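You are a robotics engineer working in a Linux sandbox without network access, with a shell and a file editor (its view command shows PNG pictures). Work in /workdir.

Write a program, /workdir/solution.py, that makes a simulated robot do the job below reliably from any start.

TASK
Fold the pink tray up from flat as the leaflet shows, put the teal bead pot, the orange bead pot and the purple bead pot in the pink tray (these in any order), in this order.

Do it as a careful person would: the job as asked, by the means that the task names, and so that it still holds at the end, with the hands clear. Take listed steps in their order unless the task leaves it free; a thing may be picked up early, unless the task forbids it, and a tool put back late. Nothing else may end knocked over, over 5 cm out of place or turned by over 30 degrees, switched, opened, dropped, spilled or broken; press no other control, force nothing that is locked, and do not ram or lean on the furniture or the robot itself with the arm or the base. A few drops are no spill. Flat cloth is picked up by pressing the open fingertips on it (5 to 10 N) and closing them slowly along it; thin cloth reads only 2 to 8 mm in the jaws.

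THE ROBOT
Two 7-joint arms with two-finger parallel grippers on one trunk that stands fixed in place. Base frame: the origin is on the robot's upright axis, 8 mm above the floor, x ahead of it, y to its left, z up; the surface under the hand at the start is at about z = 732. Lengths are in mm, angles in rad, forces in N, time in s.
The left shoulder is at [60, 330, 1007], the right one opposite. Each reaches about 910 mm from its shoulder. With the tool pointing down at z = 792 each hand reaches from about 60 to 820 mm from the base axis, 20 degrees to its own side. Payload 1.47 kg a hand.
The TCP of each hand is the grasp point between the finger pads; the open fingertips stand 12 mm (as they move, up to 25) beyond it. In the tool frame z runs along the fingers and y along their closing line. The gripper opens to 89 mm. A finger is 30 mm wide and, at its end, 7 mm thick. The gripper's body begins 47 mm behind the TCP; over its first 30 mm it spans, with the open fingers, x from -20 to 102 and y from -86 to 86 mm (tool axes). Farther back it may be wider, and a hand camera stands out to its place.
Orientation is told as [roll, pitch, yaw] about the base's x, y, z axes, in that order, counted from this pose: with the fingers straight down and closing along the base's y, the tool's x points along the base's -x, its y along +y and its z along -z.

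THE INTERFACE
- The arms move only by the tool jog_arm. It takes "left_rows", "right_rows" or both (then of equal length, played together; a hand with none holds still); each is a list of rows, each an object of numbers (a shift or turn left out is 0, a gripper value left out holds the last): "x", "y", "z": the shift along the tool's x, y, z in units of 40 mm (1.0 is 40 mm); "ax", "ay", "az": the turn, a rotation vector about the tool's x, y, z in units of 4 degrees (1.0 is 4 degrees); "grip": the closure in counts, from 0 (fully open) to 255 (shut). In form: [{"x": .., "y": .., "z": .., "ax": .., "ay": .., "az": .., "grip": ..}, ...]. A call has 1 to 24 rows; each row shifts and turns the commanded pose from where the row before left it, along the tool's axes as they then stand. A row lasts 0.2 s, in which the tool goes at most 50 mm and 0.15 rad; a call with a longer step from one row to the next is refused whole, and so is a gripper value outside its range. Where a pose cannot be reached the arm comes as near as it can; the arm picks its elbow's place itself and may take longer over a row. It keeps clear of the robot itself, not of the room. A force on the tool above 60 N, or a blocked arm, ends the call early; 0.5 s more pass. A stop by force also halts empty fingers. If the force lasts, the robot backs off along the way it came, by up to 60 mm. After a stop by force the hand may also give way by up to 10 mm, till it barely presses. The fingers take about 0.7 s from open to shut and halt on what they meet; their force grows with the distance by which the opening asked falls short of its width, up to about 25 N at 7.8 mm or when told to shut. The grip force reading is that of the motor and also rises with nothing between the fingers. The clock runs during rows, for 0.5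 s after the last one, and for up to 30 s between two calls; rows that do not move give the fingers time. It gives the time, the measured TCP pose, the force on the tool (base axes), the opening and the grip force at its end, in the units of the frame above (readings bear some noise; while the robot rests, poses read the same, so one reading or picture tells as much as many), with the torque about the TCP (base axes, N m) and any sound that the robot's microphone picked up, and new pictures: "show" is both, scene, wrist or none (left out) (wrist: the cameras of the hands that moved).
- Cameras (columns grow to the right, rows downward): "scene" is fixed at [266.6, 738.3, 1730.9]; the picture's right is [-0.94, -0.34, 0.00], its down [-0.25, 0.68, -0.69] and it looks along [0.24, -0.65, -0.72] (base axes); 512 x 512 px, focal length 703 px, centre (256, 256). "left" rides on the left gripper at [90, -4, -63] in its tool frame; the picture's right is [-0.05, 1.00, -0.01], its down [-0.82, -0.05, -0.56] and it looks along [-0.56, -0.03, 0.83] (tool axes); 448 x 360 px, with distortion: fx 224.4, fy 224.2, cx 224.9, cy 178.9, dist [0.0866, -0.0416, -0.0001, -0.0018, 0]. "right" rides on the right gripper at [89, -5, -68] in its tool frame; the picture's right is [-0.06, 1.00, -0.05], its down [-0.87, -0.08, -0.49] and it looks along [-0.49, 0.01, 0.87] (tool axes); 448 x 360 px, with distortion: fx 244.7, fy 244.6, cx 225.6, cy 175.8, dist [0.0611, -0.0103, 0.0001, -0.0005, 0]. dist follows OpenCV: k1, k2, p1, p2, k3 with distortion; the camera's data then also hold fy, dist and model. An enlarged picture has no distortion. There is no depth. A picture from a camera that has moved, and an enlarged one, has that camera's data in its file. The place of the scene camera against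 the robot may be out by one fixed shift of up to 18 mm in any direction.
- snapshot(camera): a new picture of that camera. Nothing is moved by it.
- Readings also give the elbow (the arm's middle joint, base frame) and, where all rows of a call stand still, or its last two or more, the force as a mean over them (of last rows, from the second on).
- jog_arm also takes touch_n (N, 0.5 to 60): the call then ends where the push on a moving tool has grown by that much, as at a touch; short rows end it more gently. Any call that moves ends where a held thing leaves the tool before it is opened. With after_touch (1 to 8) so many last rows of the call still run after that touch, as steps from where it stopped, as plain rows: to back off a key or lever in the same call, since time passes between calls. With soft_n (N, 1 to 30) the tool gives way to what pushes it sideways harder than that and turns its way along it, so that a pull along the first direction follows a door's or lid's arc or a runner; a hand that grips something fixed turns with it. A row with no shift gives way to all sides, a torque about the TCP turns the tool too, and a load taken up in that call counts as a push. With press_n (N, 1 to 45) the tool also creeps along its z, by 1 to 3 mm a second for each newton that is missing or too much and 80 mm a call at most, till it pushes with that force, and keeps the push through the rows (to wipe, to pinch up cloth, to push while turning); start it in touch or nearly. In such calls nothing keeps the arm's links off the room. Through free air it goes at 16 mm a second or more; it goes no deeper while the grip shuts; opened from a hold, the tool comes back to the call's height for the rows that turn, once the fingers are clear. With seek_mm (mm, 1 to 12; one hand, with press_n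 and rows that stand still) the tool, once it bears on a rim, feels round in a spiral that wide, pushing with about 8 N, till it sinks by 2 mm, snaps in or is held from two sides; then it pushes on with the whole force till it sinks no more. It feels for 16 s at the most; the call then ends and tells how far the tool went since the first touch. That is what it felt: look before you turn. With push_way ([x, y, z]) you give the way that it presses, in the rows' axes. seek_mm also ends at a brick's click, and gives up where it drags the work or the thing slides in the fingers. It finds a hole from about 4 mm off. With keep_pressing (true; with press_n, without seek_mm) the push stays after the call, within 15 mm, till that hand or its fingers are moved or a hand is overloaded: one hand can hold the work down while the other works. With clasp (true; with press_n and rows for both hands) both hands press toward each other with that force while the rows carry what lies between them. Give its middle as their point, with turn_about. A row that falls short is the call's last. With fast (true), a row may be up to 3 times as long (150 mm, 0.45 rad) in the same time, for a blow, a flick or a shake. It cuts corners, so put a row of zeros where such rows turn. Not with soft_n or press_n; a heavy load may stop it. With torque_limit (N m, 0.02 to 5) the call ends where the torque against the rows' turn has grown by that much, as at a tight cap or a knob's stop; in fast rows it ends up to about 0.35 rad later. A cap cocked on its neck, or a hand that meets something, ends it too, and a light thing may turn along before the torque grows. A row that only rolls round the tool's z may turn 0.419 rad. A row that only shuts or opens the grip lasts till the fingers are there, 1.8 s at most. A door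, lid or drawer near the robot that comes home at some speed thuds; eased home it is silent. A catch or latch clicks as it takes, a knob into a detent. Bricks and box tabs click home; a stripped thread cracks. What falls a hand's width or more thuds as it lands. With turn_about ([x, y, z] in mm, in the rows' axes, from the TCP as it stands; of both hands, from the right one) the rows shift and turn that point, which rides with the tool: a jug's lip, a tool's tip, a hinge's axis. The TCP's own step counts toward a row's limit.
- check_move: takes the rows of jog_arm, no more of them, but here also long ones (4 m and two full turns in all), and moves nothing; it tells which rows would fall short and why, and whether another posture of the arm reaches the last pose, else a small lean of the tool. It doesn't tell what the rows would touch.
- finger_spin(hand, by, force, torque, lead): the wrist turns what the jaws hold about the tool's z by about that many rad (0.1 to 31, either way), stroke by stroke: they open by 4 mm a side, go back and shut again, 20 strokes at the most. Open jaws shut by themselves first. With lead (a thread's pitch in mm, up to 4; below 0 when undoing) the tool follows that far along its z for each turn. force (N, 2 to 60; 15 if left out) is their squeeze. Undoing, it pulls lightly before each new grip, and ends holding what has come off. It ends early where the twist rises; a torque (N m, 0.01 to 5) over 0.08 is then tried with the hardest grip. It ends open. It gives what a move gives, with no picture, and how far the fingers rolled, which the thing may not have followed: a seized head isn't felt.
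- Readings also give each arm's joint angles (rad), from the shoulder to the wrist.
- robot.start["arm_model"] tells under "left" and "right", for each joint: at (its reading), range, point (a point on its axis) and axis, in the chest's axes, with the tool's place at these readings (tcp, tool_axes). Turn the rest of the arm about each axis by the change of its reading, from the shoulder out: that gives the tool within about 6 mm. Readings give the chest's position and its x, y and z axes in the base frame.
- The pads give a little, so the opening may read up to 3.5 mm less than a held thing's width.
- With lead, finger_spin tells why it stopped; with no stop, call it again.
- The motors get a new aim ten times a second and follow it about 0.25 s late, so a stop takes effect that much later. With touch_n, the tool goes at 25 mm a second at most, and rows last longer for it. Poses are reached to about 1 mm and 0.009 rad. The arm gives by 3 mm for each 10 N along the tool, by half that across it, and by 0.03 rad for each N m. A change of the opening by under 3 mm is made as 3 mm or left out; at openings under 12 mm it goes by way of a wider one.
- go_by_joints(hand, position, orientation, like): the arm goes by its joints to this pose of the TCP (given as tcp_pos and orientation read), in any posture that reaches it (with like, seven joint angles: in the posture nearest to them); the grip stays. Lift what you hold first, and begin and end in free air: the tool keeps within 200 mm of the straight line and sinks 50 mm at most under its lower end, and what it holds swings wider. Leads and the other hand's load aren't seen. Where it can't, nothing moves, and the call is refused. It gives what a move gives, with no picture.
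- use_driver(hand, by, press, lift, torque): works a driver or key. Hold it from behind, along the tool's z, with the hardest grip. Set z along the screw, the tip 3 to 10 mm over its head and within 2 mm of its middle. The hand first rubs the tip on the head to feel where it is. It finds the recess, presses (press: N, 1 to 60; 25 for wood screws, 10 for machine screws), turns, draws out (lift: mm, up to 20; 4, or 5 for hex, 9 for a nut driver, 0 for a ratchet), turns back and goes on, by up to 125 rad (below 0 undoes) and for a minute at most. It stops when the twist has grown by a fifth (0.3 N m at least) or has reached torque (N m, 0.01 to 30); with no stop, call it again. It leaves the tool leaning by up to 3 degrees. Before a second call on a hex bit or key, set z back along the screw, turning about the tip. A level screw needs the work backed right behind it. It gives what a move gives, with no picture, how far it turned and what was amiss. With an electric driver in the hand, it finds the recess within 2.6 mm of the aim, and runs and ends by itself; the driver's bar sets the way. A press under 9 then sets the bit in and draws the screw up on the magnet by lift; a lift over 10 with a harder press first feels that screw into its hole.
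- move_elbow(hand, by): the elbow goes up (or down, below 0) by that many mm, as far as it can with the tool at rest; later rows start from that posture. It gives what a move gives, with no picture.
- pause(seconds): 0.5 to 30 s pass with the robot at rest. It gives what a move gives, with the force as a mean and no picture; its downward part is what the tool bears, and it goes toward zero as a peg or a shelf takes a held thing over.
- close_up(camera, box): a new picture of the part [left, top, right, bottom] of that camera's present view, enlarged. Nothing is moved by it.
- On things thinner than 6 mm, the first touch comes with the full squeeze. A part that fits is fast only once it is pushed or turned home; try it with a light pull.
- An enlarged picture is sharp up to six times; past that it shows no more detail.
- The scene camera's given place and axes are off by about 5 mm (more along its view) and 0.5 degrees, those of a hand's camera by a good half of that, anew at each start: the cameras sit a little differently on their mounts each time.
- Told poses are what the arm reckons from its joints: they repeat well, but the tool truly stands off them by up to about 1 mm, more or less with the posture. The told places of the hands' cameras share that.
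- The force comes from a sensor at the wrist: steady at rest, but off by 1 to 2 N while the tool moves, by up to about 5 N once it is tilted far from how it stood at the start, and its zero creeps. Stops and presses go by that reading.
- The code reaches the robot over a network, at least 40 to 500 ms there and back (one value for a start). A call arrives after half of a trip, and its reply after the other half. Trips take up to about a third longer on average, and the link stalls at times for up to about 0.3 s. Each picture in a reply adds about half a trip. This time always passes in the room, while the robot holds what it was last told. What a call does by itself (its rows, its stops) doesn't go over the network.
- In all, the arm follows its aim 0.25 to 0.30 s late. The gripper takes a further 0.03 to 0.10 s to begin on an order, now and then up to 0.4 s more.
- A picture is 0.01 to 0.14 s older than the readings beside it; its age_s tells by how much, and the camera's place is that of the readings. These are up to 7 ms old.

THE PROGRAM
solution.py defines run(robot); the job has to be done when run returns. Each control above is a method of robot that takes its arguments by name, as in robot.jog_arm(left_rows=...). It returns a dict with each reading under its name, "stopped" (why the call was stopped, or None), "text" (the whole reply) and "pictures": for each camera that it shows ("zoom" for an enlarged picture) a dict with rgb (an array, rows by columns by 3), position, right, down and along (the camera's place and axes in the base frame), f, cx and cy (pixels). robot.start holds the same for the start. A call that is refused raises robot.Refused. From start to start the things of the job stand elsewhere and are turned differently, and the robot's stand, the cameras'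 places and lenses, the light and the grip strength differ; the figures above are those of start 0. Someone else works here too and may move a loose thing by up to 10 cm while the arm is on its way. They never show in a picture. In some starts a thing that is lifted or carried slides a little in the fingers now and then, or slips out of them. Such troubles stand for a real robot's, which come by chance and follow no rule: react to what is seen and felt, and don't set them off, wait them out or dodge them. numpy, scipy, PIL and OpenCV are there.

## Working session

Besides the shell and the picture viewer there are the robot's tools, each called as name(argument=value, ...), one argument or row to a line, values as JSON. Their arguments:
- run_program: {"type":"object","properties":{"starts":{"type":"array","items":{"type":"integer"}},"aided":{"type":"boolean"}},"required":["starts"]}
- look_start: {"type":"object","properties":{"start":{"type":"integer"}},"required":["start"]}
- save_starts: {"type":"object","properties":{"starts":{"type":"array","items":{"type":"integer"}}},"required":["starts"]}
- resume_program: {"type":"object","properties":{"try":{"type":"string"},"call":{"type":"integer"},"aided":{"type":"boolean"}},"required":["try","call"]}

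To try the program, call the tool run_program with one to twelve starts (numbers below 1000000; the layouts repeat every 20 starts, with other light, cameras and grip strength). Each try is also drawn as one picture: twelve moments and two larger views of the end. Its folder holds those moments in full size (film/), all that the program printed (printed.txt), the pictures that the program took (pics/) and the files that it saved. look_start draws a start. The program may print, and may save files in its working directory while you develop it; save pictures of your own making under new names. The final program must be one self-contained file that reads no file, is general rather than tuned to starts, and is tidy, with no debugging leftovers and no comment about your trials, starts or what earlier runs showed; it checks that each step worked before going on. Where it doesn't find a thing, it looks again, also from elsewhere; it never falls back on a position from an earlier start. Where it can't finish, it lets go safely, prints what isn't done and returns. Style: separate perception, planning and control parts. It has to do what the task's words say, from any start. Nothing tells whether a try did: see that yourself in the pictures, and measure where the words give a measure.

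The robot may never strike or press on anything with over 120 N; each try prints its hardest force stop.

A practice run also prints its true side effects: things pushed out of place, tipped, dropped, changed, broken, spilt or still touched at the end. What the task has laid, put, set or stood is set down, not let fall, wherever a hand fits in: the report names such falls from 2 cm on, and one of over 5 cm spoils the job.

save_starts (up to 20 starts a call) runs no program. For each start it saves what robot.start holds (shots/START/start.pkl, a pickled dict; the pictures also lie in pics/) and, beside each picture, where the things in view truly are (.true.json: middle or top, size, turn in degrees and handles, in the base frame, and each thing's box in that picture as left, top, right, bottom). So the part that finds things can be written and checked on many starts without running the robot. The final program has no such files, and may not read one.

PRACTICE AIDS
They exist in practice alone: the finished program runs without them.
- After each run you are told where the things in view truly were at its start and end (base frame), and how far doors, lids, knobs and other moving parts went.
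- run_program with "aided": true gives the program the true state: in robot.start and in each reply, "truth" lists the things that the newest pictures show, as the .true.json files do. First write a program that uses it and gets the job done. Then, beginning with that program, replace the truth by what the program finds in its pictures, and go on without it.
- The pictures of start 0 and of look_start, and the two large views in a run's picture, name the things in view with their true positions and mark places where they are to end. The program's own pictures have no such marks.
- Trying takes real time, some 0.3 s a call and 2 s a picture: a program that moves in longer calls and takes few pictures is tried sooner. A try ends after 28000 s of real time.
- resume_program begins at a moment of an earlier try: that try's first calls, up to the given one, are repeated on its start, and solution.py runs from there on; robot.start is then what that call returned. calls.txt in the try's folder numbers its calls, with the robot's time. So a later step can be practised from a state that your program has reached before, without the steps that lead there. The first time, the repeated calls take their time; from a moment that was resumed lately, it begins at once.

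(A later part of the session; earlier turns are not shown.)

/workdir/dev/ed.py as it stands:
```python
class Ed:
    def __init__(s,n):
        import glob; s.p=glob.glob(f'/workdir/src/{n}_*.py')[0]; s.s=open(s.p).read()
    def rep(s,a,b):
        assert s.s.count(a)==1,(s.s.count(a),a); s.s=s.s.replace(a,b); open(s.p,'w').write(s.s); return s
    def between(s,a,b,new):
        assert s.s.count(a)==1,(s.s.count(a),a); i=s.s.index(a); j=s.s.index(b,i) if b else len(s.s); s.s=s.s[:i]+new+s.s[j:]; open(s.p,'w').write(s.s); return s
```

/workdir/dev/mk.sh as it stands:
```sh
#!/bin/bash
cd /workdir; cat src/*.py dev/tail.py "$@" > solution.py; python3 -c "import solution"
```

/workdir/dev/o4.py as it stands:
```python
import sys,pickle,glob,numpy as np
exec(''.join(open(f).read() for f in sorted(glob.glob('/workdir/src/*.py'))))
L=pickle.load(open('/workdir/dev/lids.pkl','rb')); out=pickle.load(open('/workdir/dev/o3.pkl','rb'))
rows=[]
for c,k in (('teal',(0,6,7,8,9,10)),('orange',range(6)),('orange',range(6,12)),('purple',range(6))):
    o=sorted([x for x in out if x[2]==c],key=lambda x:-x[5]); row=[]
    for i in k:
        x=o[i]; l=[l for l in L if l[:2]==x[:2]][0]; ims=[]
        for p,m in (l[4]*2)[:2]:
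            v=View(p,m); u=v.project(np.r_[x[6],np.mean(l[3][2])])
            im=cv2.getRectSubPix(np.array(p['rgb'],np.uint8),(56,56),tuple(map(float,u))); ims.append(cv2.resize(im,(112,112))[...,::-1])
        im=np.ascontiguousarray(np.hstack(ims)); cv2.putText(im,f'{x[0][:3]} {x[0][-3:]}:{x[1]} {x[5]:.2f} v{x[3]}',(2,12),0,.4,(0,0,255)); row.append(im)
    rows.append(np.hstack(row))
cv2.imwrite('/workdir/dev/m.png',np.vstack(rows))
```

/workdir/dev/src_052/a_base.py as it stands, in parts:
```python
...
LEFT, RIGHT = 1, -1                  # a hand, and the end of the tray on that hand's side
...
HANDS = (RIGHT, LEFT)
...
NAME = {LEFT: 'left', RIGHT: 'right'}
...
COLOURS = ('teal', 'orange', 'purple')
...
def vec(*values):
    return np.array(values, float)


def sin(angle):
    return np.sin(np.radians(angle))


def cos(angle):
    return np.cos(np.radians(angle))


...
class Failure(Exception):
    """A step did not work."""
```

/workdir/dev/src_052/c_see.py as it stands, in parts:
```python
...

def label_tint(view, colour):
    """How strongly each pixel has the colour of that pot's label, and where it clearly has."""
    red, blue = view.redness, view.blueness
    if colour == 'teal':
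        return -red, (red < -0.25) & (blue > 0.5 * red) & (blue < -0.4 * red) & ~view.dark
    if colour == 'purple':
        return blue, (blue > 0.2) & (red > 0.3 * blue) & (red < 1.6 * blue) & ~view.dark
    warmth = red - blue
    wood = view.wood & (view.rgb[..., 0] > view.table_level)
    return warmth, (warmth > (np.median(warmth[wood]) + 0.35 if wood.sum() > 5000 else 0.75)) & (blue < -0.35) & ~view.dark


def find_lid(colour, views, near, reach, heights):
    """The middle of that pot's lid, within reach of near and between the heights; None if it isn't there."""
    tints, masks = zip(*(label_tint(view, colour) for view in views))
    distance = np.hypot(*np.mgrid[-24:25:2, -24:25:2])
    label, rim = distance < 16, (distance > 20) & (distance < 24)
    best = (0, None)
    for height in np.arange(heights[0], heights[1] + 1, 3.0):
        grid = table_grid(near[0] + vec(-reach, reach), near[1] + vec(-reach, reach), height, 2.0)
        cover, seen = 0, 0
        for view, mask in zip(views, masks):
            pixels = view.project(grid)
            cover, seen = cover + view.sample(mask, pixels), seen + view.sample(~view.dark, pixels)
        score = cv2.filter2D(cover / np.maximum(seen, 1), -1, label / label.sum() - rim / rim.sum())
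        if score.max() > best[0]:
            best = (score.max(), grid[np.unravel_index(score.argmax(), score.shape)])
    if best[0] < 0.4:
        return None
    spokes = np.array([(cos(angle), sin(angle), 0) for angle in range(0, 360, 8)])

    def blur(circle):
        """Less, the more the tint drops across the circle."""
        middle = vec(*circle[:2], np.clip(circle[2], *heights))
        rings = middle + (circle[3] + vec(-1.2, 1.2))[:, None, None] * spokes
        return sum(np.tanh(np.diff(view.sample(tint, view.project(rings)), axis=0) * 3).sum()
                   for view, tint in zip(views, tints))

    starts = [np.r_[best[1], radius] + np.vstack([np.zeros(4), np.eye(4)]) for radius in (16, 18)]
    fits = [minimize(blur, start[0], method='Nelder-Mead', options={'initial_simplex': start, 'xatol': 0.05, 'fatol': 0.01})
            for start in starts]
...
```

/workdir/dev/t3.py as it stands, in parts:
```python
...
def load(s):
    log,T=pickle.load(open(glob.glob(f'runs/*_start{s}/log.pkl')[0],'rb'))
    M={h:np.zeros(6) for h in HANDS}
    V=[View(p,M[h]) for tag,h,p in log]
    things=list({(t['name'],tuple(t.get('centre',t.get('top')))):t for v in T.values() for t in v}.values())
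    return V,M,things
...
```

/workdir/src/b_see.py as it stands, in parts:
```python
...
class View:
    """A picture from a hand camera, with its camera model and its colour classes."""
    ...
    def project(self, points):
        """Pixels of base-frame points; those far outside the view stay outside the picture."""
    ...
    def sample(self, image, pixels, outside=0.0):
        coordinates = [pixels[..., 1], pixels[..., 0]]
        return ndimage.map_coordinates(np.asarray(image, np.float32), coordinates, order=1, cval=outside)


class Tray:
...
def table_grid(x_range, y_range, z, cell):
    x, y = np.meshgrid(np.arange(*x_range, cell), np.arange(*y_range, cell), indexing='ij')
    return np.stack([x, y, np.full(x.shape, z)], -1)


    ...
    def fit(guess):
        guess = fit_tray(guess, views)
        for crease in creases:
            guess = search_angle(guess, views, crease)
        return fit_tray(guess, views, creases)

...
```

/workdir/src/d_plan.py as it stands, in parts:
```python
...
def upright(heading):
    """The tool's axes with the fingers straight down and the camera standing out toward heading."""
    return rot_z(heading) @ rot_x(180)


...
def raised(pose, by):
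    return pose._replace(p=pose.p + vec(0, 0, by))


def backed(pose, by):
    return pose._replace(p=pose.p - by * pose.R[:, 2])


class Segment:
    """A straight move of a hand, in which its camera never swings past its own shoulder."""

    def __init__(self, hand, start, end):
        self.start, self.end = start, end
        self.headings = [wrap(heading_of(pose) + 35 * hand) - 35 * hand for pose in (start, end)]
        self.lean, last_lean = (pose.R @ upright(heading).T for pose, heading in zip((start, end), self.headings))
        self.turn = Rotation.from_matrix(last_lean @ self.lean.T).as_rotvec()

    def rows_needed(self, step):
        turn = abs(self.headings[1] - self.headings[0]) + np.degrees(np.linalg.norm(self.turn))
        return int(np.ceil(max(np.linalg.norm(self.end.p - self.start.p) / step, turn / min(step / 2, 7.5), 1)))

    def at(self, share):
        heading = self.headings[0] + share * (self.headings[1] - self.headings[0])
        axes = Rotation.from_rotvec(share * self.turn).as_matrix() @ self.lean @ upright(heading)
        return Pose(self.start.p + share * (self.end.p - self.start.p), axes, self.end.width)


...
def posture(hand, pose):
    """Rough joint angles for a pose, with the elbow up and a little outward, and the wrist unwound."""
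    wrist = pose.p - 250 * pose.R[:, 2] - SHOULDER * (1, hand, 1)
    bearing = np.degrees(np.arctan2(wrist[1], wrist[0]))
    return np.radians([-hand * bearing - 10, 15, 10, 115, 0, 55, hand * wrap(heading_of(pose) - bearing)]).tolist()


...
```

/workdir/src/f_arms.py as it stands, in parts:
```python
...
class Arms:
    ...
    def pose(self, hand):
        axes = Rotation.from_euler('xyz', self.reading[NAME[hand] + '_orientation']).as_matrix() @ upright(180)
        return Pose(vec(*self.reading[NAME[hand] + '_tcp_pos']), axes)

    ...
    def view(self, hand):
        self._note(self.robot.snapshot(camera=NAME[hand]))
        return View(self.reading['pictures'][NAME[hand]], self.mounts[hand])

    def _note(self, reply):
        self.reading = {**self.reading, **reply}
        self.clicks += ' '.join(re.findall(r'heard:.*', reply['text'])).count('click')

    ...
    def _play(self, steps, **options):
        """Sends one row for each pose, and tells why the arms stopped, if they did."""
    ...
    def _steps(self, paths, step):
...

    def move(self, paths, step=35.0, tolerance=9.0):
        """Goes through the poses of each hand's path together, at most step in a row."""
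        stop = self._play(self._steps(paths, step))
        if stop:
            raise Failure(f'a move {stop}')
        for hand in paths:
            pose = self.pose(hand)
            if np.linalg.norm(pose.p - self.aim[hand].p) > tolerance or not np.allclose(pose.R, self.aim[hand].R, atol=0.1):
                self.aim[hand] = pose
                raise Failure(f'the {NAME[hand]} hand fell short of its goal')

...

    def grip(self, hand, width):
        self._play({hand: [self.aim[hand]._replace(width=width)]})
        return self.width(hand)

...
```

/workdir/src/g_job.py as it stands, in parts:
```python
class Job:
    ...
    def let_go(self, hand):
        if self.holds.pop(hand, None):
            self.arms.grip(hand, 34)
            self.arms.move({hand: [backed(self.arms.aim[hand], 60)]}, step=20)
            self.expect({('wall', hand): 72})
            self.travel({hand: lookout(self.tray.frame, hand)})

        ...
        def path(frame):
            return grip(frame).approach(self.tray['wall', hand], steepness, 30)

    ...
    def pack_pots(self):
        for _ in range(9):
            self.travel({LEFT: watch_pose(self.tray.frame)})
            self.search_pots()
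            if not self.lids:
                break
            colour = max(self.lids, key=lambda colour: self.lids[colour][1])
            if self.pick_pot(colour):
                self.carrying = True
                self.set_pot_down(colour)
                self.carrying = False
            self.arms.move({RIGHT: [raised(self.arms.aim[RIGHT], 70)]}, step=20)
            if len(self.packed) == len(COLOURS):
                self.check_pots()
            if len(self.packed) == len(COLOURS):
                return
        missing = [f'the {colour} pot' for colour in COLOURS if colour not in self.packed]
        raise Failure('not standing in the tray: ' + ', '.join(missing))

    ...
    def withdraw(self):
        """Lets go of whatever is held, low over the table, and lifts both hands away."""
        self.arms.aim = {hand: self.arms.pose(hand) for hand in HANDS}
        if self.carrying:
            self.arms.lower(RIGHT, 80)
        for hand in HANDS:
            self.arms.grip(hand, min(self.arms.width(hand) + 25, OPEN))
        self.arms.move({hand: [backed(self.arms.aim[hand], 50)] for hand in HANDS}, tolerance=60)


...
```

```bash
cd /workdir; cat > dev/o5.py <<'E'
import sys,pickle,glob,numpy as np
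exec(''.join(open(f).read() for f in sorted(glob.glob('/workdir/src/*.py'))))
np.set_printoptions(precision=2,suppress=True,linewidth=220)
L=pickle.load(open('/workdir/dev/lids.pkl','rb'))
K,B=float(sys.argv[1]),float(sys.argv[2])
def tint(view,colour):
    red, blue = view.redness, view.blueness
    if colour=='teal': t,h,lv=-red,(blue > 0.5 * red) & (blue < -0.4 * red),(.22,)
    elif colour=='purple': t,h,lv=blue,(red > 0.3 * blue) & (red < 1.6 * blue),(.15,)
    else: t,h,lv=red-blue,view.wood&(view.rgb[...,0]>B*view.table_level),(.45,.6,.75,.9)
    return t*(h&~view.dark),lv
distance = np.hypot(*np.mgrid[-24:25:2, -24:25:2])
label, rim = distance < 16, (distance > 20) & (distance < 24)
label=label/label.sum(); rim=rim/rim.sum()
done=set(); out=[]
f=lambda t,k:cv2.filter2D(t,-1,k,borderType=cv2.BORDER_CONSTANT)
for run,n,c,(near,reach,heights),vs,pots in L:
    if (run,n) in done or not pots or run=='051_start116': continue
    done.add((run,n)); views=[View(p,m) for p,m in vs]
    res={c:[] for c in COLOURS}; T={c:[tint(v,c) for v in views] for c in COLOURS}
    for h in np.arange(heights[0],heights[1]+1,3.):
        grid = table_grid(near[0] + vec(-reach-24, reach+24), near[1] + vec(-reach-24, reach+24), h, 2.0)
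        px=[v.project(grid) for v in views]; seen=np.maximum(sum(v.sample(~v.dark,p) for v,p in zip(views,px)),1)
        for c in COLOURS:
            ts=[v.sample(x[0],p) for v,x,p in zip(views,T[c],px)]
            for lv in T[c][0][1]:
                t=sum(x>lv for x in ts)/seen
                m=f(t,rim); s=np.sqrt(np.maximum(f(t*t,rim)-m*m,0))
                res[c].append((f(t,label)-m-K*s)[12:-12,12:-12])
    grid=grid[12:-12,12:-12]
    d=np.array([np.linalg.norm(grid[...,:2]-p[:2],axis=-1) for p in pots])
    asked=[l[2] for l in L if l[:2]==(run,n)]
    for c in COLOURS:
        sc=np.max(res[c],0); at=sorted([sc[x<8].max() if (x<2).any() else -1 for x in d])
        off=np.where(d.min(0)>20,sc,0); i=np.unravel_index(off.argmax(),off.shape)
        out.append((run,n,c,len(views),at,off.max(),grid[i][:2],c in asked))
pickle.dump(out,open('/workdir/dev/o3.pkl','wb'))
for c in COLOURS:
    o=[x for x in out if x[2]==c]
    a=np.sort([x[4][-1] for x in o if x[4][-1]>0.1 and x[7]]); print(c,'true',len(a),a[:12],np.median(a).round(2))
    print(' false',[(x[0][-3:],x[1],round(float(x[5]),2),x[3]) for x in sorted(o,key=lambda x:-x[5])[:6]])
E
(python3 dev/o5.py 0 1.0 > /tmp/a.txt &  python3 dev/o5.py 0.6 1.0 >/tmp/b.txt; wait); cat /tmp/a.txt /tmp/b.txt; (python3 dev/o5.py 1 1.0 > /tmp/a.txt &  python3 dev/o5.py 0.6 1.15 >/tmp/b.txt; wait); cat /tmp/a.txt /tmp/b.txt
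```

```text
teal true 34 [0.87 0.88 0.91 0.91 0.92 0.94 0.94 0.97 0.97 0.98 0.98 0.99] 1.0
 false [('113', 347, 0.87, 2), ('113', 321, 0.78, 2), ('115', 284, 0.78, 2), ('115', 311, 0.77, 2), ('115', 321, 0.76, 2), ('115', 331, 0.74, 2)]
orange true 44 [0.34 0.36 0.39 0.46 0.55 0.62 0.67 0.7  0.77 0.78 0.79 0.83] 0.91
 false [('108', 303, 0.82, 2), ('115', 331, 0.81, 2), ('115', 321, 0.81, 2), ('108', 325, 0.77, 1), ('113', 303, 0.75, 1), ('115', 333, 0.75, 1)]
purple true 34 [0.76 0.78 0.82 0.82 0.84 0.87 0.9  0.92 0.95 0.96 0.97 0.98] 0.99
 false [('106', 307, 0.91, 2), ('108', 323, 0.83, 2), ('103', 225, 0.81, 2), ('107', 307, 0.8, 2), ('106', 280, 0.75, 2), ('109', 323, 0.74, 2)]
teal true 34 [0.87 0.88 0.91 0.91 0.92 0.93 0.94 0.94 0.97 0.97 0.98 0.99] 1.0
 false [('113', 347, 0.75, 2), ('115', 323, 0.71, 1), ('115', 313, 0.68, 1), ('113', 321, 0.64, 2), ('115', 284, 0.64, 2), ('115', 311, 0.61, 2)]
orange true 42 [0.39 0.46 0.55 0.61 0.62 0.63 0.69 0.73 0.73 0.74 0.74 0.75] 0.87
 false [('108', 303, 0.71, 2), ('115', 331, 0.65, 2), ('115', 321, 0.64, 2), ('108', 325, 0.63, 1), ('109', 303, 0.6, 2), ('113', 303, 0.59, 1)]
purple true 34 [0.76 0.78 0.82 0.82 0.84 0.87 0.9  0.92 0.94 0.95 0.96 0.97] 0.99
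 false [('106', 307, 0.84, 2), ('108', 323, 0.72, 2), ('103', 225, 0.68, 2), ('107', 307, 0.66, 2), ('106', 280, 0.63, 2), ('109', 323, 0.61, 2)]
teal true 34 [0.87 0.88 0.89 0.91 0.91 0.92 0.94 0.94 0.97 0.97 0.98 0.99] 1.0
 false [('115', 323, 0.71, 1), ('115', 313, 0.68, 1), ('113', 347, 0.67, 2), ('115', 284, 0.55, 2), ('113', 321, 0.55, 2), ('115', 311, 0.52, 2)]
orange true 42 [0.39 0.46 0.55 0.57 0.62 0.62 0.63 0.65 0.69 0.73 0.73 0.73] 0.86
 false [('108', 303, 0.63, 2), ('115', 331, 0.54, 2), ('108', 325, 0.54, 1), ('115', 321, 0.53, 2), ('109', 303, 0.51, 2), ('113', 303, 0.49, 1)]
purple true 34 [0.76 0.78 0.82 0.82 0.84 0.87 0.9  0.91 0.92 0.95 0.96 0.97] 0.99
 false [('106', 307, 0.79, 2), ('108', 323, 0.64, 2), ('103', 225, 0.6, 2), ('107', 307, 0.57, 2), ('106', 280, 0.55, 2), ('109', 323, 0.52, 2)]
teal true 34 [0.87 0.88 0.91 0.91 0.92 0.93 0.94 0.94 0.97 0.97 0.98 0.99] 1.0
 false [('113', 347, 0.75, 2), ('115', 323, 0.71, 1), ('115', 313, 0.68, 1), ('113', 321, 0.64, 2), ('115', 284, 0.64, 2), ('115', 311, 0.61, 2)]
orange true 40 [0.12 0.26 0.39 0.43 0.55 0.59 0.63 0.71 0.77 0.8  0.83 0.83] 0.92
 false [('115', 331, 0.7, 2), ('115', 321, 0.67, 2), ('117', 301, 0.63, 2), ('115', 311, 0.63, 2), ('109', 303, 0.63, 2), ('111', 283, 0.6, 2)]
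purple true 34 [0.76 0.78 0.82 0.82 0.84 0.87 0.9  0.92 0.94 0.95 0.96 0.97] 0.99
 false [('106', 307, 0.84, 2), ('108', 323, 0.72, 2), ('103', 225, 0.68, 2), ('107', 307, 0.66, 2), ('106', 280, 0.63, 2), ('109', 323, 0.61, 2)]
```

```bash
cd /workdir; python3 dev/o5.py 1 1.0 >/dev/null; python3 - <<'E'
s=open('dev/o4.py').read()
s=s.replace("(('teal',(0,6,7,8,9,10)),('orange',range(6)),('orange',range(6,12)),('purple',range(6)))","(('orange',range(6)),('orange',range(6,12)),('orange',range(12,18)),('orange',range(18,24)))").replace("(56,56)","(80,80)")
open('dev/o4.py','w').write(s)
import pickle
out=pickle.load(open('dev/o3.pkl','rb'))
print([(x[0],x[1],x[3],round(float(x[4][-1]),2)) for x in sorted([x for x in out if x[2]=='orange' and x[7]],key=lambda x:x[4][-1])[:12]])
E
python3 dev/o4.py
```

```text
[('062_start113', 403, 2, -1.0), ('051_start115', 313, 1, 0.0), ('051_start115', 323, 1, 0.0), ('062_start113', 411, 2, 0.39), ('062_start113', 357, 1, 0.46), ('062_start108', 325, 1, 0.55), ('062_start113', 339, 2, 0.57), ('051_start111', 304, 1, 0.62), ('051_start115', 276, 2, 0.62), ('051_start106', 280, 2, 0.63), ('051_start115', 284, 2, 0.65), ('051_start115', 311, 2, 0.69)]
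```

View /workdir/dev/m.png

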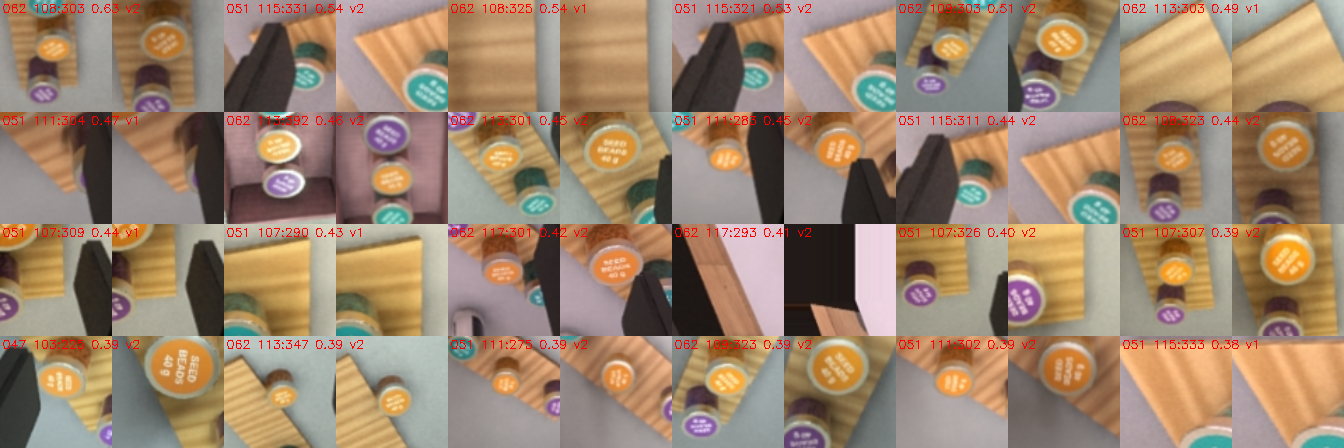

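```bash
cd /workdir; python3 - <<'E'
import sys; sys.path.insert(0,'dev')
s=open('src/c_see.py').read()
a=s.index('def label_tint')
s=s[:a]+'''def label_tint(view, colour):
    """How strongly each pixel has the colour of that pot's label, and where the hue is right."""
    red, blue = view.redness, view.blueness
    if colour == 'teal':
        return -red, (blue > 0.5 * red) & (blue < -0.4 * red) & ~view.dark
    if colour == 'purple':
        return 1.4 * blue, (red > 0.3 * blue) & (red < 1.6 * blue) & ~view.dark
    return (red - blue) / 2, view.wood & (view.rgb[..., 0] > 0.8 * view.table_level)


def tinted_spots(tints, views, near, reach, heights):
    """The spots most like a label: one for each strength of tint, since wood is a weak orange too."""
    distance = np.hypot(*np.mgrid[-24:25:2, -24:25:2])
    label, rim = distance < 16, (distance > 20) & (distance < 24)
    best = dict.fromkeys((0.22, 0.3, 0.38, 0.46), (0.3, None))
    for height in np.arange(heights[0], heights[1] + 1, 3.0):
        grid = table_grid(near[0] + vec(-reach, reach), near[1] + vec(-reach, reach), height, 2.0)
        samples, seen = [], 0
        for view, tint in zip(views, tints):
            pixels = view.project(grid)
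            samples.append(view.sample(tint, pixels))
            seen = seen + view.sample(~view.dark, pixels)
        for level in best:
            cover = (np.array(samples) > level).sum(axis=0) / np.maximum(seen, 1)
            score = cv2.filter2D(cover, -1, label / label.sum() - rim / rim.sum(), borderType=cv2.BORDER_REPLICATE)
            if score.max() > best[level][0]:
                best[level] = (score.max(), grid[np.unravel_index(score.argmax(), score.shape)])
    return [spot for _, spot in best.values() if spot is not None]


def fit_label(tints, views, spot, heights):
    """The middle of the level circle near the spot across which the tint drops, and by how much it does all round."""
    spokes = np.array([(cos(angle), sin(angle), 0) for angle in range(0, 360, 8)])

    def middle(circle):
        return vec(*circle[:2], np.clip(circle[2], *heights))

    def drops(circle, margin):
        rings = middle(circle) + (np.clip(circle[3], 14, 21) + vec(margin, -margin))[:, None, None] * spokes
        for view, tint in zip(views, tints):
            pixels = view.project(rings)
            yield from np.diff(view.sample(tint, pixels), axis=0)[0][view.sample(~view.dark, pixels[1]) > 0.5]

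    starts = [np.r_[spot, radius] + np.vstack([np.zeros(4), np.eye(4)]) for radius in (16, 18)]
    fits = [minimize(lambda circle: -np.tanh(4 * vec(*drops(circle, 1.2))).sum(), start[0], method='Nelder-Mead',
                     options={'initial_simplex': start, 'xatol': 0.1, 'fatol': 0.05}) for start in starts]
    circle = min(fits, key=lambda fit: fit.fun).x
    edge = list(drops(circle, 1.8))
    return middle(circle), np.percentile(edge, 25) if len(edge) > 30 else 0.0


def find_lid(colour, views, near, reach, heights):
    """The middle of that pot's lid, within reach of near and between the heights; None if it isn't there."""
    tints, hues = zip(*(label_tint(view, colour) for view in views))
    spots = tinted_spots(np.multiply(tints, hues), views, near, reach, heights)
    lid, edge = max((fit_label(tints, views, spot, heights) for spot in spots), key=lambda fit: fit[1], default=(None, 0))
    return lid if edge > 0.05 else None
'''
open('src/c_see.py','w').write(s)
E
cat > dev/o6.py <<'E'
import sys,pickle,glob,numpy as np,time
exec(''.join(open(f).read() for f in sorted(glob.glob('/workdir/src/*.py'))).replace('return lid if edge >','return (lid,edge) if 1 else lid if edge >'))
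np.set_printoptions(precision=2,suppress=True,linewidth=220)
L=pickle.load(open('/workdir/dev/lids.pkl','rb'))
for c in sys.argv[1:]:
    done=set(); tr=[]; fa=[]; er=[]; t0=time.time()
    for run,n,_,(near,reach,heights),vs,pots in L:
        allp=[p for l in L if l[0]==run and abs(l[1]-n)<40 for p in l[5]]
        if (run,n) in done or not allp: continue
        done.add((run,n)); views=[View(p,m) for p,m in vs]
        asked=c in [l[2] for l in L if l[:2]==(run,n)]
        lid,e=find_lid(c,views,near,reach,heights)
        if lid is None:
            if asked: fa.append((run[:3],run[-3:],n,-1,'A'))
            continue
        d=min((lid-p for p in allp),key=np.linalg.norm)
        if np.linalg.norm(d[:2])<5: tr.append((round(float(e),2),run[-3:],n,'A'*asked)); er+=[d]*asked
        else: fa.append((run[:3],run[-3:],n,round(float(e),2),'A'*asked,int(np.linalg.norm(d[:2]))))
    print(c,(time.time()-t0)/len(done),len(tr),np.median([t[0] for t in tr]),sorted(tr)[:10]); print(' err',np.mean(er,0),np.abs(er).max(0))
    print(' false',sorted(fa,key=lambda x:-x[3])[:10]); print(' asked',[f for f in fa if f[4]])
E
(python3 dev/o6.py orange > /tmp/a.txt &  python3 dev/o6.py teal purple >/tmp/b.txt; wait); cat /tmp/a.txt /tmp/b.txt
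```

```text
orange 0.20847356548676124 71 0.31 [(0.11, '115', 284, 'A'), (0.14, '106', 280, 'A'), (0.16, '115', 276, 'A'), (0.17, '103', 199, 'A'), (0.18, '108', 295, 'A'), (0.19, '106', 288, ''), (0.19, '107', 280, 'A'), (0.2, '103', 207, ''), (0.2, '113', 339, 'A'), (0.2, '117', 358, 'A')]
 err [-0.16 -0.11  1.11] [1.93 2.88 5.5 ]
 false [('051', '116', 316, 0.46, '', 23), ('051', '116', 326, 0.45, '', 17), ('051', '116', 336, 0.45, '', 25), ('051', '116', 355, 0.43, '', 8), ('051', '116', 375, 0.43, '', 12), ('051', '116', 394, 0.43, '', 9), ('051', '115', 323, 0.39, 'A', 17), ('051', '115', 313, 0.38, 'A', 18), ('051', '107', 328, 0.08, '', 30), ('051', '111', 323, 0.05, '', 29)]
 asked [('051', '115', 313, 0.38, 'A', 18), ('051', '115', 323, 0.39, 'A', 17), ('062', '113', 403, 0.01, 'A', 22), ('062', '113', 411, 0.01, 'A', 22)]
teal 0.17956042748231155 54 0.56 [(0.0, '117', 303, ''), (0.24, '113', 347, ''), (0.25, '108', 360, 'A'), (0.26, '115', 284, ''), (0.31, '113', 411, ''), (0.37, '106', 280, 'A'), (0.37, '108', 295, 'A'), (0.37, '115', 331, ''), (0.4, '115', 276, 'A'), (0.4, '115', 311, '')]
 err [-0.17 -0.16  1.2 ] [1.76 1.96 4.6 ]
 false [('051', '116', 383, 0.44, '', 5), ('051', '116', 326, 0.38, '', 27), ('062', '117', 301, 0.32, '', 9), ('062', '113', 301, 0.3, '', 12), ('062', '113', 355, 0.29, '', 12), ('051', '116', 353, 0.19, '', 33), ('051', '116', 363, 0.19, '', 23), ('051', '116', 373, 0.19, '', 24), ('051', '116', 324, 0.18, '', 33), ('051', '116', 344, 0.16, '', 28)]
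 asked []
purple 0.1825238030690413 57 0.54 [(0.11, '116', 383, 'A'), (0.13, '116', 363, 'A'), (0.14, '113', 411, ''), (0.14, '116', 353, 'A'), (0.15, '113', 347, ''), (0.16, '116', 314, 'A'), (0.17, '116', 306, 'A'), (0.17, '116', 373, 'A'), (0.26, '113', 392, 'A'), (0.3, '106', 280, 'A')]
 err [-0.48 -0.15 -0.59] [ 2.44  2.34 14.53]
 false [('051', '111', 283, 0.64, '', 5), ('062', '109', 303, 0.35, '', 8), ('062', '108', 303, 0.33, '', 6), ('051', '116', 365, 0.21, 'A', 11), ('051', '116', 355, 0.2, 'A', 13), ('051', '116', 392, 0.14, 'A', 16), ('051', '116', 334, 0.13, 'A', 19), ('051', '116', 375, 0.13, 'A', 17), ('051', '116', 344, 0.12, 'A', 20), ('051', '116', 326, 0.11, 'A', 22)]
 asked [('051', '116', 316, 0.1, 'A', 25), ('051', '116', 324, 0.1, 'A', 20), ('051', '116', 326, 0.11, 'A', 22), ('051', '116', 334, 0.13, 'A', 19), ('051', '116', 336, 0.06, 'A', 26), ('051', '116', 344, 0.12, 'A', 20), ('051', '116', 355, 0.2, 'A', 13), ('051', '116', 365, 0.21, 'A', 11), ('051', '116', 375, 0.13, 'A', 17), ('051', '116', 392, 0.14, 'A', 16), ('051', '116', 394, 0.11, 'A', 12)]
```

```bash
cd /workdir; grep -n "edge > " src/c_see.py; grep -n "def reach\|tolerance" src/*.py; python3 - <<'E'
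import sys; sys.path.insert(0,'/workdir/dev')
from ed import Ed
Ed('c').rep("edge > 0.05","edge > 0.06")
f=Ed('f')
s=open('/workdir/src/f_arms.py').read()
a=s.index("    def move(self, paths"); b=s.index("    def grip(self, hand, width)")
s=s[:a]+'''    def reach(self, paths, step=35.0):
        """Goes through the poses of each hand's path together, at most step in a row; gives the hands that fell short."""
        stop = self._play(self._steps(paths, step))
        if stop:
            raise Failure(f'a move {stop}')
        short = [hand for hand in paths if not close(self.pose(hand), self.aim[hand], 9)]
        self.aim.update({hand: self.pose(hand) for hand in short})
        return short

    def move(self, paths, step=35.0):
        short = self.reach(paths, step)
        if short:
            raise Failure(f'the {NAME[short[0]]} hand fell short of its goal')

    def swing(self, hand, goal):
        """Through free air by the joints, which also sets the elbow upright again."""
        orientation = Rotation.from_matrix(goal.R @ upright(180).T).as_euler('xyz')
        try:
            self._note(self.robot.go_by_joints(hand=NAME[hand], position=goal.p.tolist(),
                                               orientation=orientation.tolist(), like=posture(hand, goal)))
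        except self.robot.Refused:
            self.reach({hand: [goal]})
        self.aim[hand] = self.pose(hand)

    def travel(self, goals, floor):
        """From free air to the goals, or as near as the arms come, crossing no lower than the height floor."""
        starts = {hand: self.pose(hand) for hand in goals}
        self.aim.update(starts)
        crossing = [hand for hand, goal in goals.items() if not close(goal, starts[hand], 20)]
        self.reach({hand: [raised(starts[hand], max(floor - starts[hand].p[2], 0))] for hand in crossing})
        for hand in sorted(crossing, key=lambda hand: hand * (starts[hand].p[1] - goals[hand].p[1])):
            self.swing(hand, raised(goals[hand], max(floor - goals[hand].p[2], 0)))
        self.reach({hand: [goal] for hand, goal in goals.items()})
        self.aim.update({hand: self.pose(hand) for hand in goals})

'''+s[b:]
open('/workdir/src/f_arms.py','w').write(s)
Ed('d').rep('''class Segment:''','''def close(pose, other, distance):
    return np.linalg.norm(pose.p - other.p) < distance and np.allclose(pose.R, other.R, atol=0.12)


class Segment:''')
Ed('g').rep("self.arms.move({hand: [backed(self.arms.aim[hand], 50)] for hand in HANDS}, tolerance=60)","self.arms.reach({hand: [backed(self.arms.aim[hand], 50)] for hand in HANDS})")
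Ed('g').rep("self.arms.move({hand: [backed(self.arms.aim[hand], 60)]}, step=20)","self.arms.reach({hand: [backed(self.arms.aim[hand], 60)]}, step=20)")
Ed('g').rep("self.arms.move({RIGHT: [raised(self.arms.aim[RIGHT], 70)]}, step=20)","self.arms.reach({RIGHT: [raised(self.arms.aim[RIGHT], 70)]}, step=20)")
E
grep -n "def reach\|arms.reach\|def close(" src/*.py; dev/mk.sh; cat dev/lastn.sh
```

```text
124:    return lid if edge > 0.05 else None
src/d_plan.py:192:    def reach_under(self):
src/f_arms.py:73:    def move(self, paths, step=35.0, tolerance=9.0):
src/f_arms.py:80:            if np.linalg.norm(pose.p - self.aim[hand].p) > tolerance or not np.allclose(pose.R, self.aim[hand].R, atol=0.1):
src/g_job.py:473:        self.arms.move({hand: [backed(self.arms.aim[hand], 50)] for hand in HANDS}, tolerance=60)
src/d_plan.py:35:def close(pose, other, distance):
src/d_plan.py:196:    def reach_under(self):
src/f_arms.py:73:    def reach(self, paths, step=35.0):
src/g_job.py:181:            self.arms.reach({hand: [backed(self.arms.aim[hand], 60)]}, step=20)
src/g_job.py:446:            self.arms.reach({RIGHT: [raised(self.arms.aim[RIGHT], 70)]}, step=20)
src/g_job.py:473:        self.arms.reach({hand: [backed(self.arms.aim[hand], 50)] for hand in HANDS})
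#!/bin/bash
cd /workdir; date
for d in $(ls -d runs/* | tail -$1); do echo "== $d"; grep -v '^####' $d/printed.txt | grep -v '^ *$' | sed 's/rot \[[^]]*\]//' | grep -E "${3:-.}" | cut -c1-${2:-200}; done
```

run_program(
  starts=[120,121,122,123,124,125,126,127,130,131,135,136],
  aided=true,
)

```text
start 120: the program ran to its end; ended at 643 s after 364 calls; force stops 0; side effects: none; picture: runs/063_start120/film.png
truly, at the start (base frame, mm): pink tray middle [575.0, 68.0, 732.0], turned 65.0 degrees; bead pot middle [626.0, -194.0, 762.0], turned -170.0 degrees; pink tray inside top [572.0, 70.0, 733.0], turned 65.0 degrees; bead pot middle [591.0, -268.0, 762.0], turned 69.0 degrees; bead pot middle [529.0, -314.0, 762.0], turned -66.0 degrees; pot board middle [582.0, -260.0, 737.0], turned 144.0 degrees; pink tray back wall middle [501.0, 102.0, 732.0], turned to -0.0 degrees (shut 90.0, open 0.0); pink tray left back ear middle [453.0, -7.0, 732.0], turned to 0.0 degrees (shut 90.0, open 0.0); spray bottle middle [656.0, -493.0, 866.0], turned -91.0 degrees; pink tray left inner wall middle [505.0, -86.0, 732.0], turned to -0.0 degrees (shut 90.0, open 0.0); pink tray right back ear middle [552.0, 209.0, 732.0], turned to -0.0 degrees (shut 90.0, open 0.0); pink tray left outer wall middle [526.0, -40.0, 732.0], turned to 0.0 degrees (shut 90.0, open 0.0); pink tray left wall top middle [515.0, -63.0, 732.0], turned to -0.0 degrees (shut 90.0, open 0.0); pink tray left front ear middle [599.0, -73.0, 732.0], turned to -0.0 degrees (shut 90.0, open 0.0); pink tray right outer wall middle [625.0, 176.0, 732.0], turned to 0.0 degrees (shut 90.0, open 0.0); pink tray right wall top middle [636.0, 199.0, 732.0], turned to -0.0 degrees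 (shut 90.0, open 0.0)
truly, at the end (base frame, mm): pink tray middle [474.0, 90.0, 732.0], turned 91.0 degrees; bead pot middle [471.0, 142.0, 752.0], turned -169.0 degrees; pink tray inside top [470.0, 89.0, 733.0], turned 91.0 degrees; bead pot middle [475.0, 91.0, 752.0], turned 85.0 degrees; bead pot middle [476.0, 37.0, 752.0], turned -65.0 degrees; pink tray right wall top middle [473.0, 183.0, 779.0], turned to 88.8 degrees (shut 90.0, open 0.0); pink tray left wall top middle [475.0, -4.0, 779.0], turned to 88.4 degrees (shut 90.0, open 0.0); pink tray right outer wall middle [473.0, 186.0, 756.0], turned to 89.4 degrees (shut 90.0, open 0.0); pink tray left outer wall middle [475.0, -6.0, 756.0], turned to 89.4 degrees (shut 90.0, open 0.0); pink tray right inner wall middle [473.0, 180.0, 756.0], turned to 90.3 degrees (shut 90.0, open 0.0); pink tray left inner wall middle [475.0, -2.0, 756.0], turned to 92.2 degrees (shut 90.0, open 0.0); pink tray right back ear middle [440.0, 183.0, 754.0], turned to 89.5 degrees (shut 90.0, open 0.0); pink tray right front ear middle [507.0, 183.0, 754.0], turned to 89.5 degrees (shut 90.0, open 0.0); pink tray left back ear middle [442.0, -4.0, 754.0], turned to 89.5 degrees (shut 90.0, open 0.0); pink tray left front ear middle [509.0, -4.0, 754.0], turned to 89.5 degrees (shut 90.0, open 0.0); pink tray back wall middle [415.0, 89.0, 756.0], turned to 89.2 degrees (shut 90.0, open 0.0)
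truly, parts that move: pink tray back wall turns from 90 (shut) to 0 (open) degrees: -0 at the start, -0 to 135.2 on the way, 89.2 at the end; pink tray left back ear turns from 90 (shut) to 0 (open) degrees: 0 at the start, -0.1 to 123.7 on the way, 89.5 at the end; pink tray left inner wall turns from 90 (shut) to 0 (open) degrees: -0 at the start, -0 to 107.1 on the way, 92.2 at the end; pink tray right back ear turns from 90 (shut) to 0 (open) degrees: -0 at the start, -0.1 to 118.9 on the way, 89.5 at the end; pink tray left outer wall turns from 90 (shut) to 0 (open) degrees: 0 at the start, 0 to 90.5 on the way, 89.4 at the end; pink tray left wall top turns from 90 (shut) to 0 (open) degrees: -0 at the start, -0 to 101 on the way, 88.4 at the end; pink tray left front ear turns from 90 (shut) to 0 (open) degrees: -0 at the start, -0.2 to 120.8 on the way, 89.5 at the end; pink tray right outer wall turns from 90 (shut) to 0 (open) degrees: 0 at the start, 0 to 90.5 on the way, 89.4 at the end

start 121: the program ran to its end; ended at 733 s after 389 calls; force stops 0; side effects: none; picture: runs/063_start121/film.png
truly, at the start (base frame, mm): pink tray middle [429.0, 90.0, 742.0], turned -109.0 degrees; bead pot middle [452.0, -106.0, 771.0], turned 94.0 degrees; pink tray inside top [433.0, 89.0, 743.0], turned -109.0 degrees; bead pot middle [434.0, -187.0, 771.0], turned 171.0 degrees; bead pot middle [454.0, -258.0, 770.0], turned -139.0 degrees; gift tray leaflet middle [671.0, 170.0, 874.0], turned -95.0 degrees; pink tray back wall middle [506.0, 63.0, 742.0], turned to -0.0 degrees (shut 90.0, open 0.0); pot board middle [448.0, -185.0, 748.0], turned -177.0 degrees; pink tray left back ear middle [544.0, 175.0, 742.0], turned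 to 0.0 degrees (shut 90.0, open 0.0); pink tray left outer wall middle [469.0, 202.0, 742.0], turned to 0.0 degrees (shut 90.0, open 0.0); pink tray left wall top middle [477.0, 226.0, 742.0], turned to -0.0 degrees (shut 90.0, open 0.0); pink tray left inner wall middle [485.0, 249.0, 742.0], turned to -0.0 degrees (shut 90.0, open 0.0); pink tray front wall middle [352.0, 117.0, 742.0], turned to -0.0 degrees (shut 90.0, open 0.0); pink tray right back ear middle [465.0, -49.0, 742.0], turned to -0.0 degrees (shut 90.0, open 0.0); pink tray right outer wall middle [389.0, -22.0, 742.0], turned to -0.0 degrees (shut 90.0, open 0.0); pink tray left front ear middle [393.0, 229.0, 742.0], turned to -0.0 degrees (shut 90.0, open 0.0)
truly, at the end (base frame, mm): pink tray middle [382.0, 159.0, 742.0], turned -90.0 degrees; bead pot middle [380.0, 212.0, 759.0], turned 92.0 degrees; pink tray inside top [386.0, 159.0, 743.0], turned -90.0 degrees; bead pot middle [381.0, 161.0, 759.0], turned 169.0 degrees; bead pot middle [381.0, 105.0, 759.0], turned -142.0 degrees; pink tray right wall top middle [382.0, 65.0, 788.0], turned to 89.3 degrees (shut 90.0, open 0.0); pink tray left wall top middle [382.0, 253.0, 788.0], turned to 89.3 degrees (shut 90.0, open 0.0); pink tray right outer wall middle [382.0, 63.0, 765.0], turned to 89.4 degrees (shut 90.0, open 0.0); pink tray left outer wall middle [382.0, 255.0, 765.0], turned to 89.4 degrees (shut 90.0, open 0.0); pink tray right inner wall middle [382.0, 67.0, 766.0], turned to 91.2 degrees (shut 90.0, open 0.0); pink tray left inner wall middle [382.0, 250.0, 766.0], turned to 89.8 degrees (shut 90.0, open 0.0); pink tray right back ear middle [415.0, 65.0, 764.0], turned to 89.5 degrees (shut 90.0, open 0.0); pink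 tray right front ear middle [348.0, 65.0, 764.0], turned to 89.5 degrees (shut 90.0, open 0.0); pink tray left front ear middle [348.0, 252.0, 764.0], turned to 89.5 degrees (shut 90.0, open 0.0); pink tray left back ear middle [415.0, 253.0, 764.0], turned to 89.5 degrees (shut 90.0, open 0.0); pink tray back wall middle [440.0, 159.0, 765.0], turned to 89.3 degrees (shut 90.0, open 0.0)
truly, parts that move: pink tray back wall turns from 90 (shut) to 0 (open) degrees: -0 at the start, -0 to 136.7 on the way, 89.3 at the end; pink tray left back ear turns from 90 (shut) to 0 (open) degrees: 0 at the start, -0.3 to 118.8 on the way, 89.5 at the end; pink tray left outer wall turns from 90 (shut) to 0 (open) degrees: 0 at the start, 0 to 90.6 on the way, 89.4 at the end; pink tray left wall top turns from 90 (shut) to 0 (open) degrees: -0 at the start, -0 to 99 on the way, 89.3 at the end; pink tray left inner wall turns from 90 (shut) to 0 (open) degrees: -0 at the start, -0 to 106.5 on the way, 89.8 at the end; pink tray front wall turns from 90 (shut) to 0 (open) degrees: -0 at the start, -0 to 135.7 on the way, 89.3 at the end; pink tray right back ear turns from 90 (shut) to 0 (open) degrees: -0 at the start, -0.3 to 123 on the way, 89.5 at the end; pink tray right outer wall turns from 90 (shut) to 0 (open) degrees: -0 at the start, -0 to 90.6 on the way, 89.4 at the end

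start 122: the program ran to its end; ended at 683 s after 361 calls; force stops 0; side effects: none; picture: runs/063_start122/film.png
truly, at the start (base frame, mm): pink tray middle [557.0, 157.0, 750.0], turned 160.0 degrees; bead pot middle [685.0, -247.0, 777.0], turned -78.0 degrees; pink tray inside top [556.0, 153.0, 751.0], turned 160.0 degrees; bead pot middle [595.0, -190.0, 777.0], turned -42.0 degrees; bead pot middle [525.0, -144.0, 777.0], turned -179.0 degrees; bottle of distilled water middle [519.0, -413.0, 844.0], turned 41.0 degrees; pink tray right back ear middle [418.0, 122.0, 750.0], turned to -0.0 degrees (shut 90.0, open 0.0); pink tray right wall top middle [422.0, 206.0, 750.0], turned to -0.0 degrees (shut 90.0, open 0.0); pink tray right inner wall middle [398.0, 215.0, 750.0], turned to -0.0 degrees (shut 90.0, open 0.0); pink tray right outer wall middle [446.0, 197.0, 750.0], turned to 0.0 degrees (shut 90.0, open 0.0); pot board middle [601.0, -194.0, 754.0], turned 66.0 degrees; pink tray back wall middle [529.0, 80.0, 750.0], turned to -0.0 degrees (shut 90.0, open 0.0); pink tray right front ear middle [473.0, 273.0, 750.0], turned to -0.0 degrees (shut 90.0, open 0.0); pink tray front wall middle [585.0, 233.0, 750.0], turned to -0.0 degrees (shut 90.0, open 0.0); pink tray left back ear middle [641.0, 41.0, 750.0], turned to 0.0 degrees (shut 90.0, open 0.0); pink tray left outer wall middle [669.0, 116.0, 750.0], turned to 0.0 degrees (shut 90.0, open 0.0)
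truly, at the end (base frame, mm): pink tray middle [473.0, 127.0, 750.0], turned 90.0 degrees; bead pot middle [472.0, 73.0, 767.0], turned -78.0 degrees; pink tray inside top [469.0, 127.0, 751.0], turned 90.0 degrees; bead pot middle [473.0, 127.0, 767.0], turned -44.0 degrees; bead pot middle [473.0, 182.0, 767.0], turned -179.0 degrees; pink tray right wall top middle [474.0, 221.0, 796.0], turned to 89.9 degrees (shut 90.0, open 0.0); pink tray left wall top middle [472.0, 34.0, 796.0], turned to 89.3 degrees (shut 90.0, open 0.0); pink tray right outer wall middle [474.0, 223.0, 773.0], turned to 89.4 degrees (shut 90.0, open 0.0); pink tray left outer wall middle [472.0, 31.0, 773.0], turned to 89.4 degrees (shut 90.0, open 0.0); pink tray right inner wall middle [474.0, 218.0, 773.0], turned to 89.2 degrees (shut 90.0, open 0.0); pink tray left inner wall middle [472.0, 36.0, 773.0], turned to 91.3 degrees (shut 90.0, open 0.0); pink tray right back ear middle [440.0, 221.0, 771.0], turned to 89.5 degrees (shut 90.0, open 0.0); pink tray left back ear middle [439.0, 34.0, 771.0], turned to 89.5 degrees (shut 90.0, open 0.0); pink tray right front ear middle [507.0, 221.0, 771.0], turned to 89.5 degrees (shut 90.0, open 0.0); pink tray left front ear middle [506.0, 34.0, 771.0], turned to 89.5 degrees (shut 90.0, open 0.0); pink tray back wall middle [414.0, 128.0, 773.0], turned to 89.3 degrees (shut 90.0, open 0.0)
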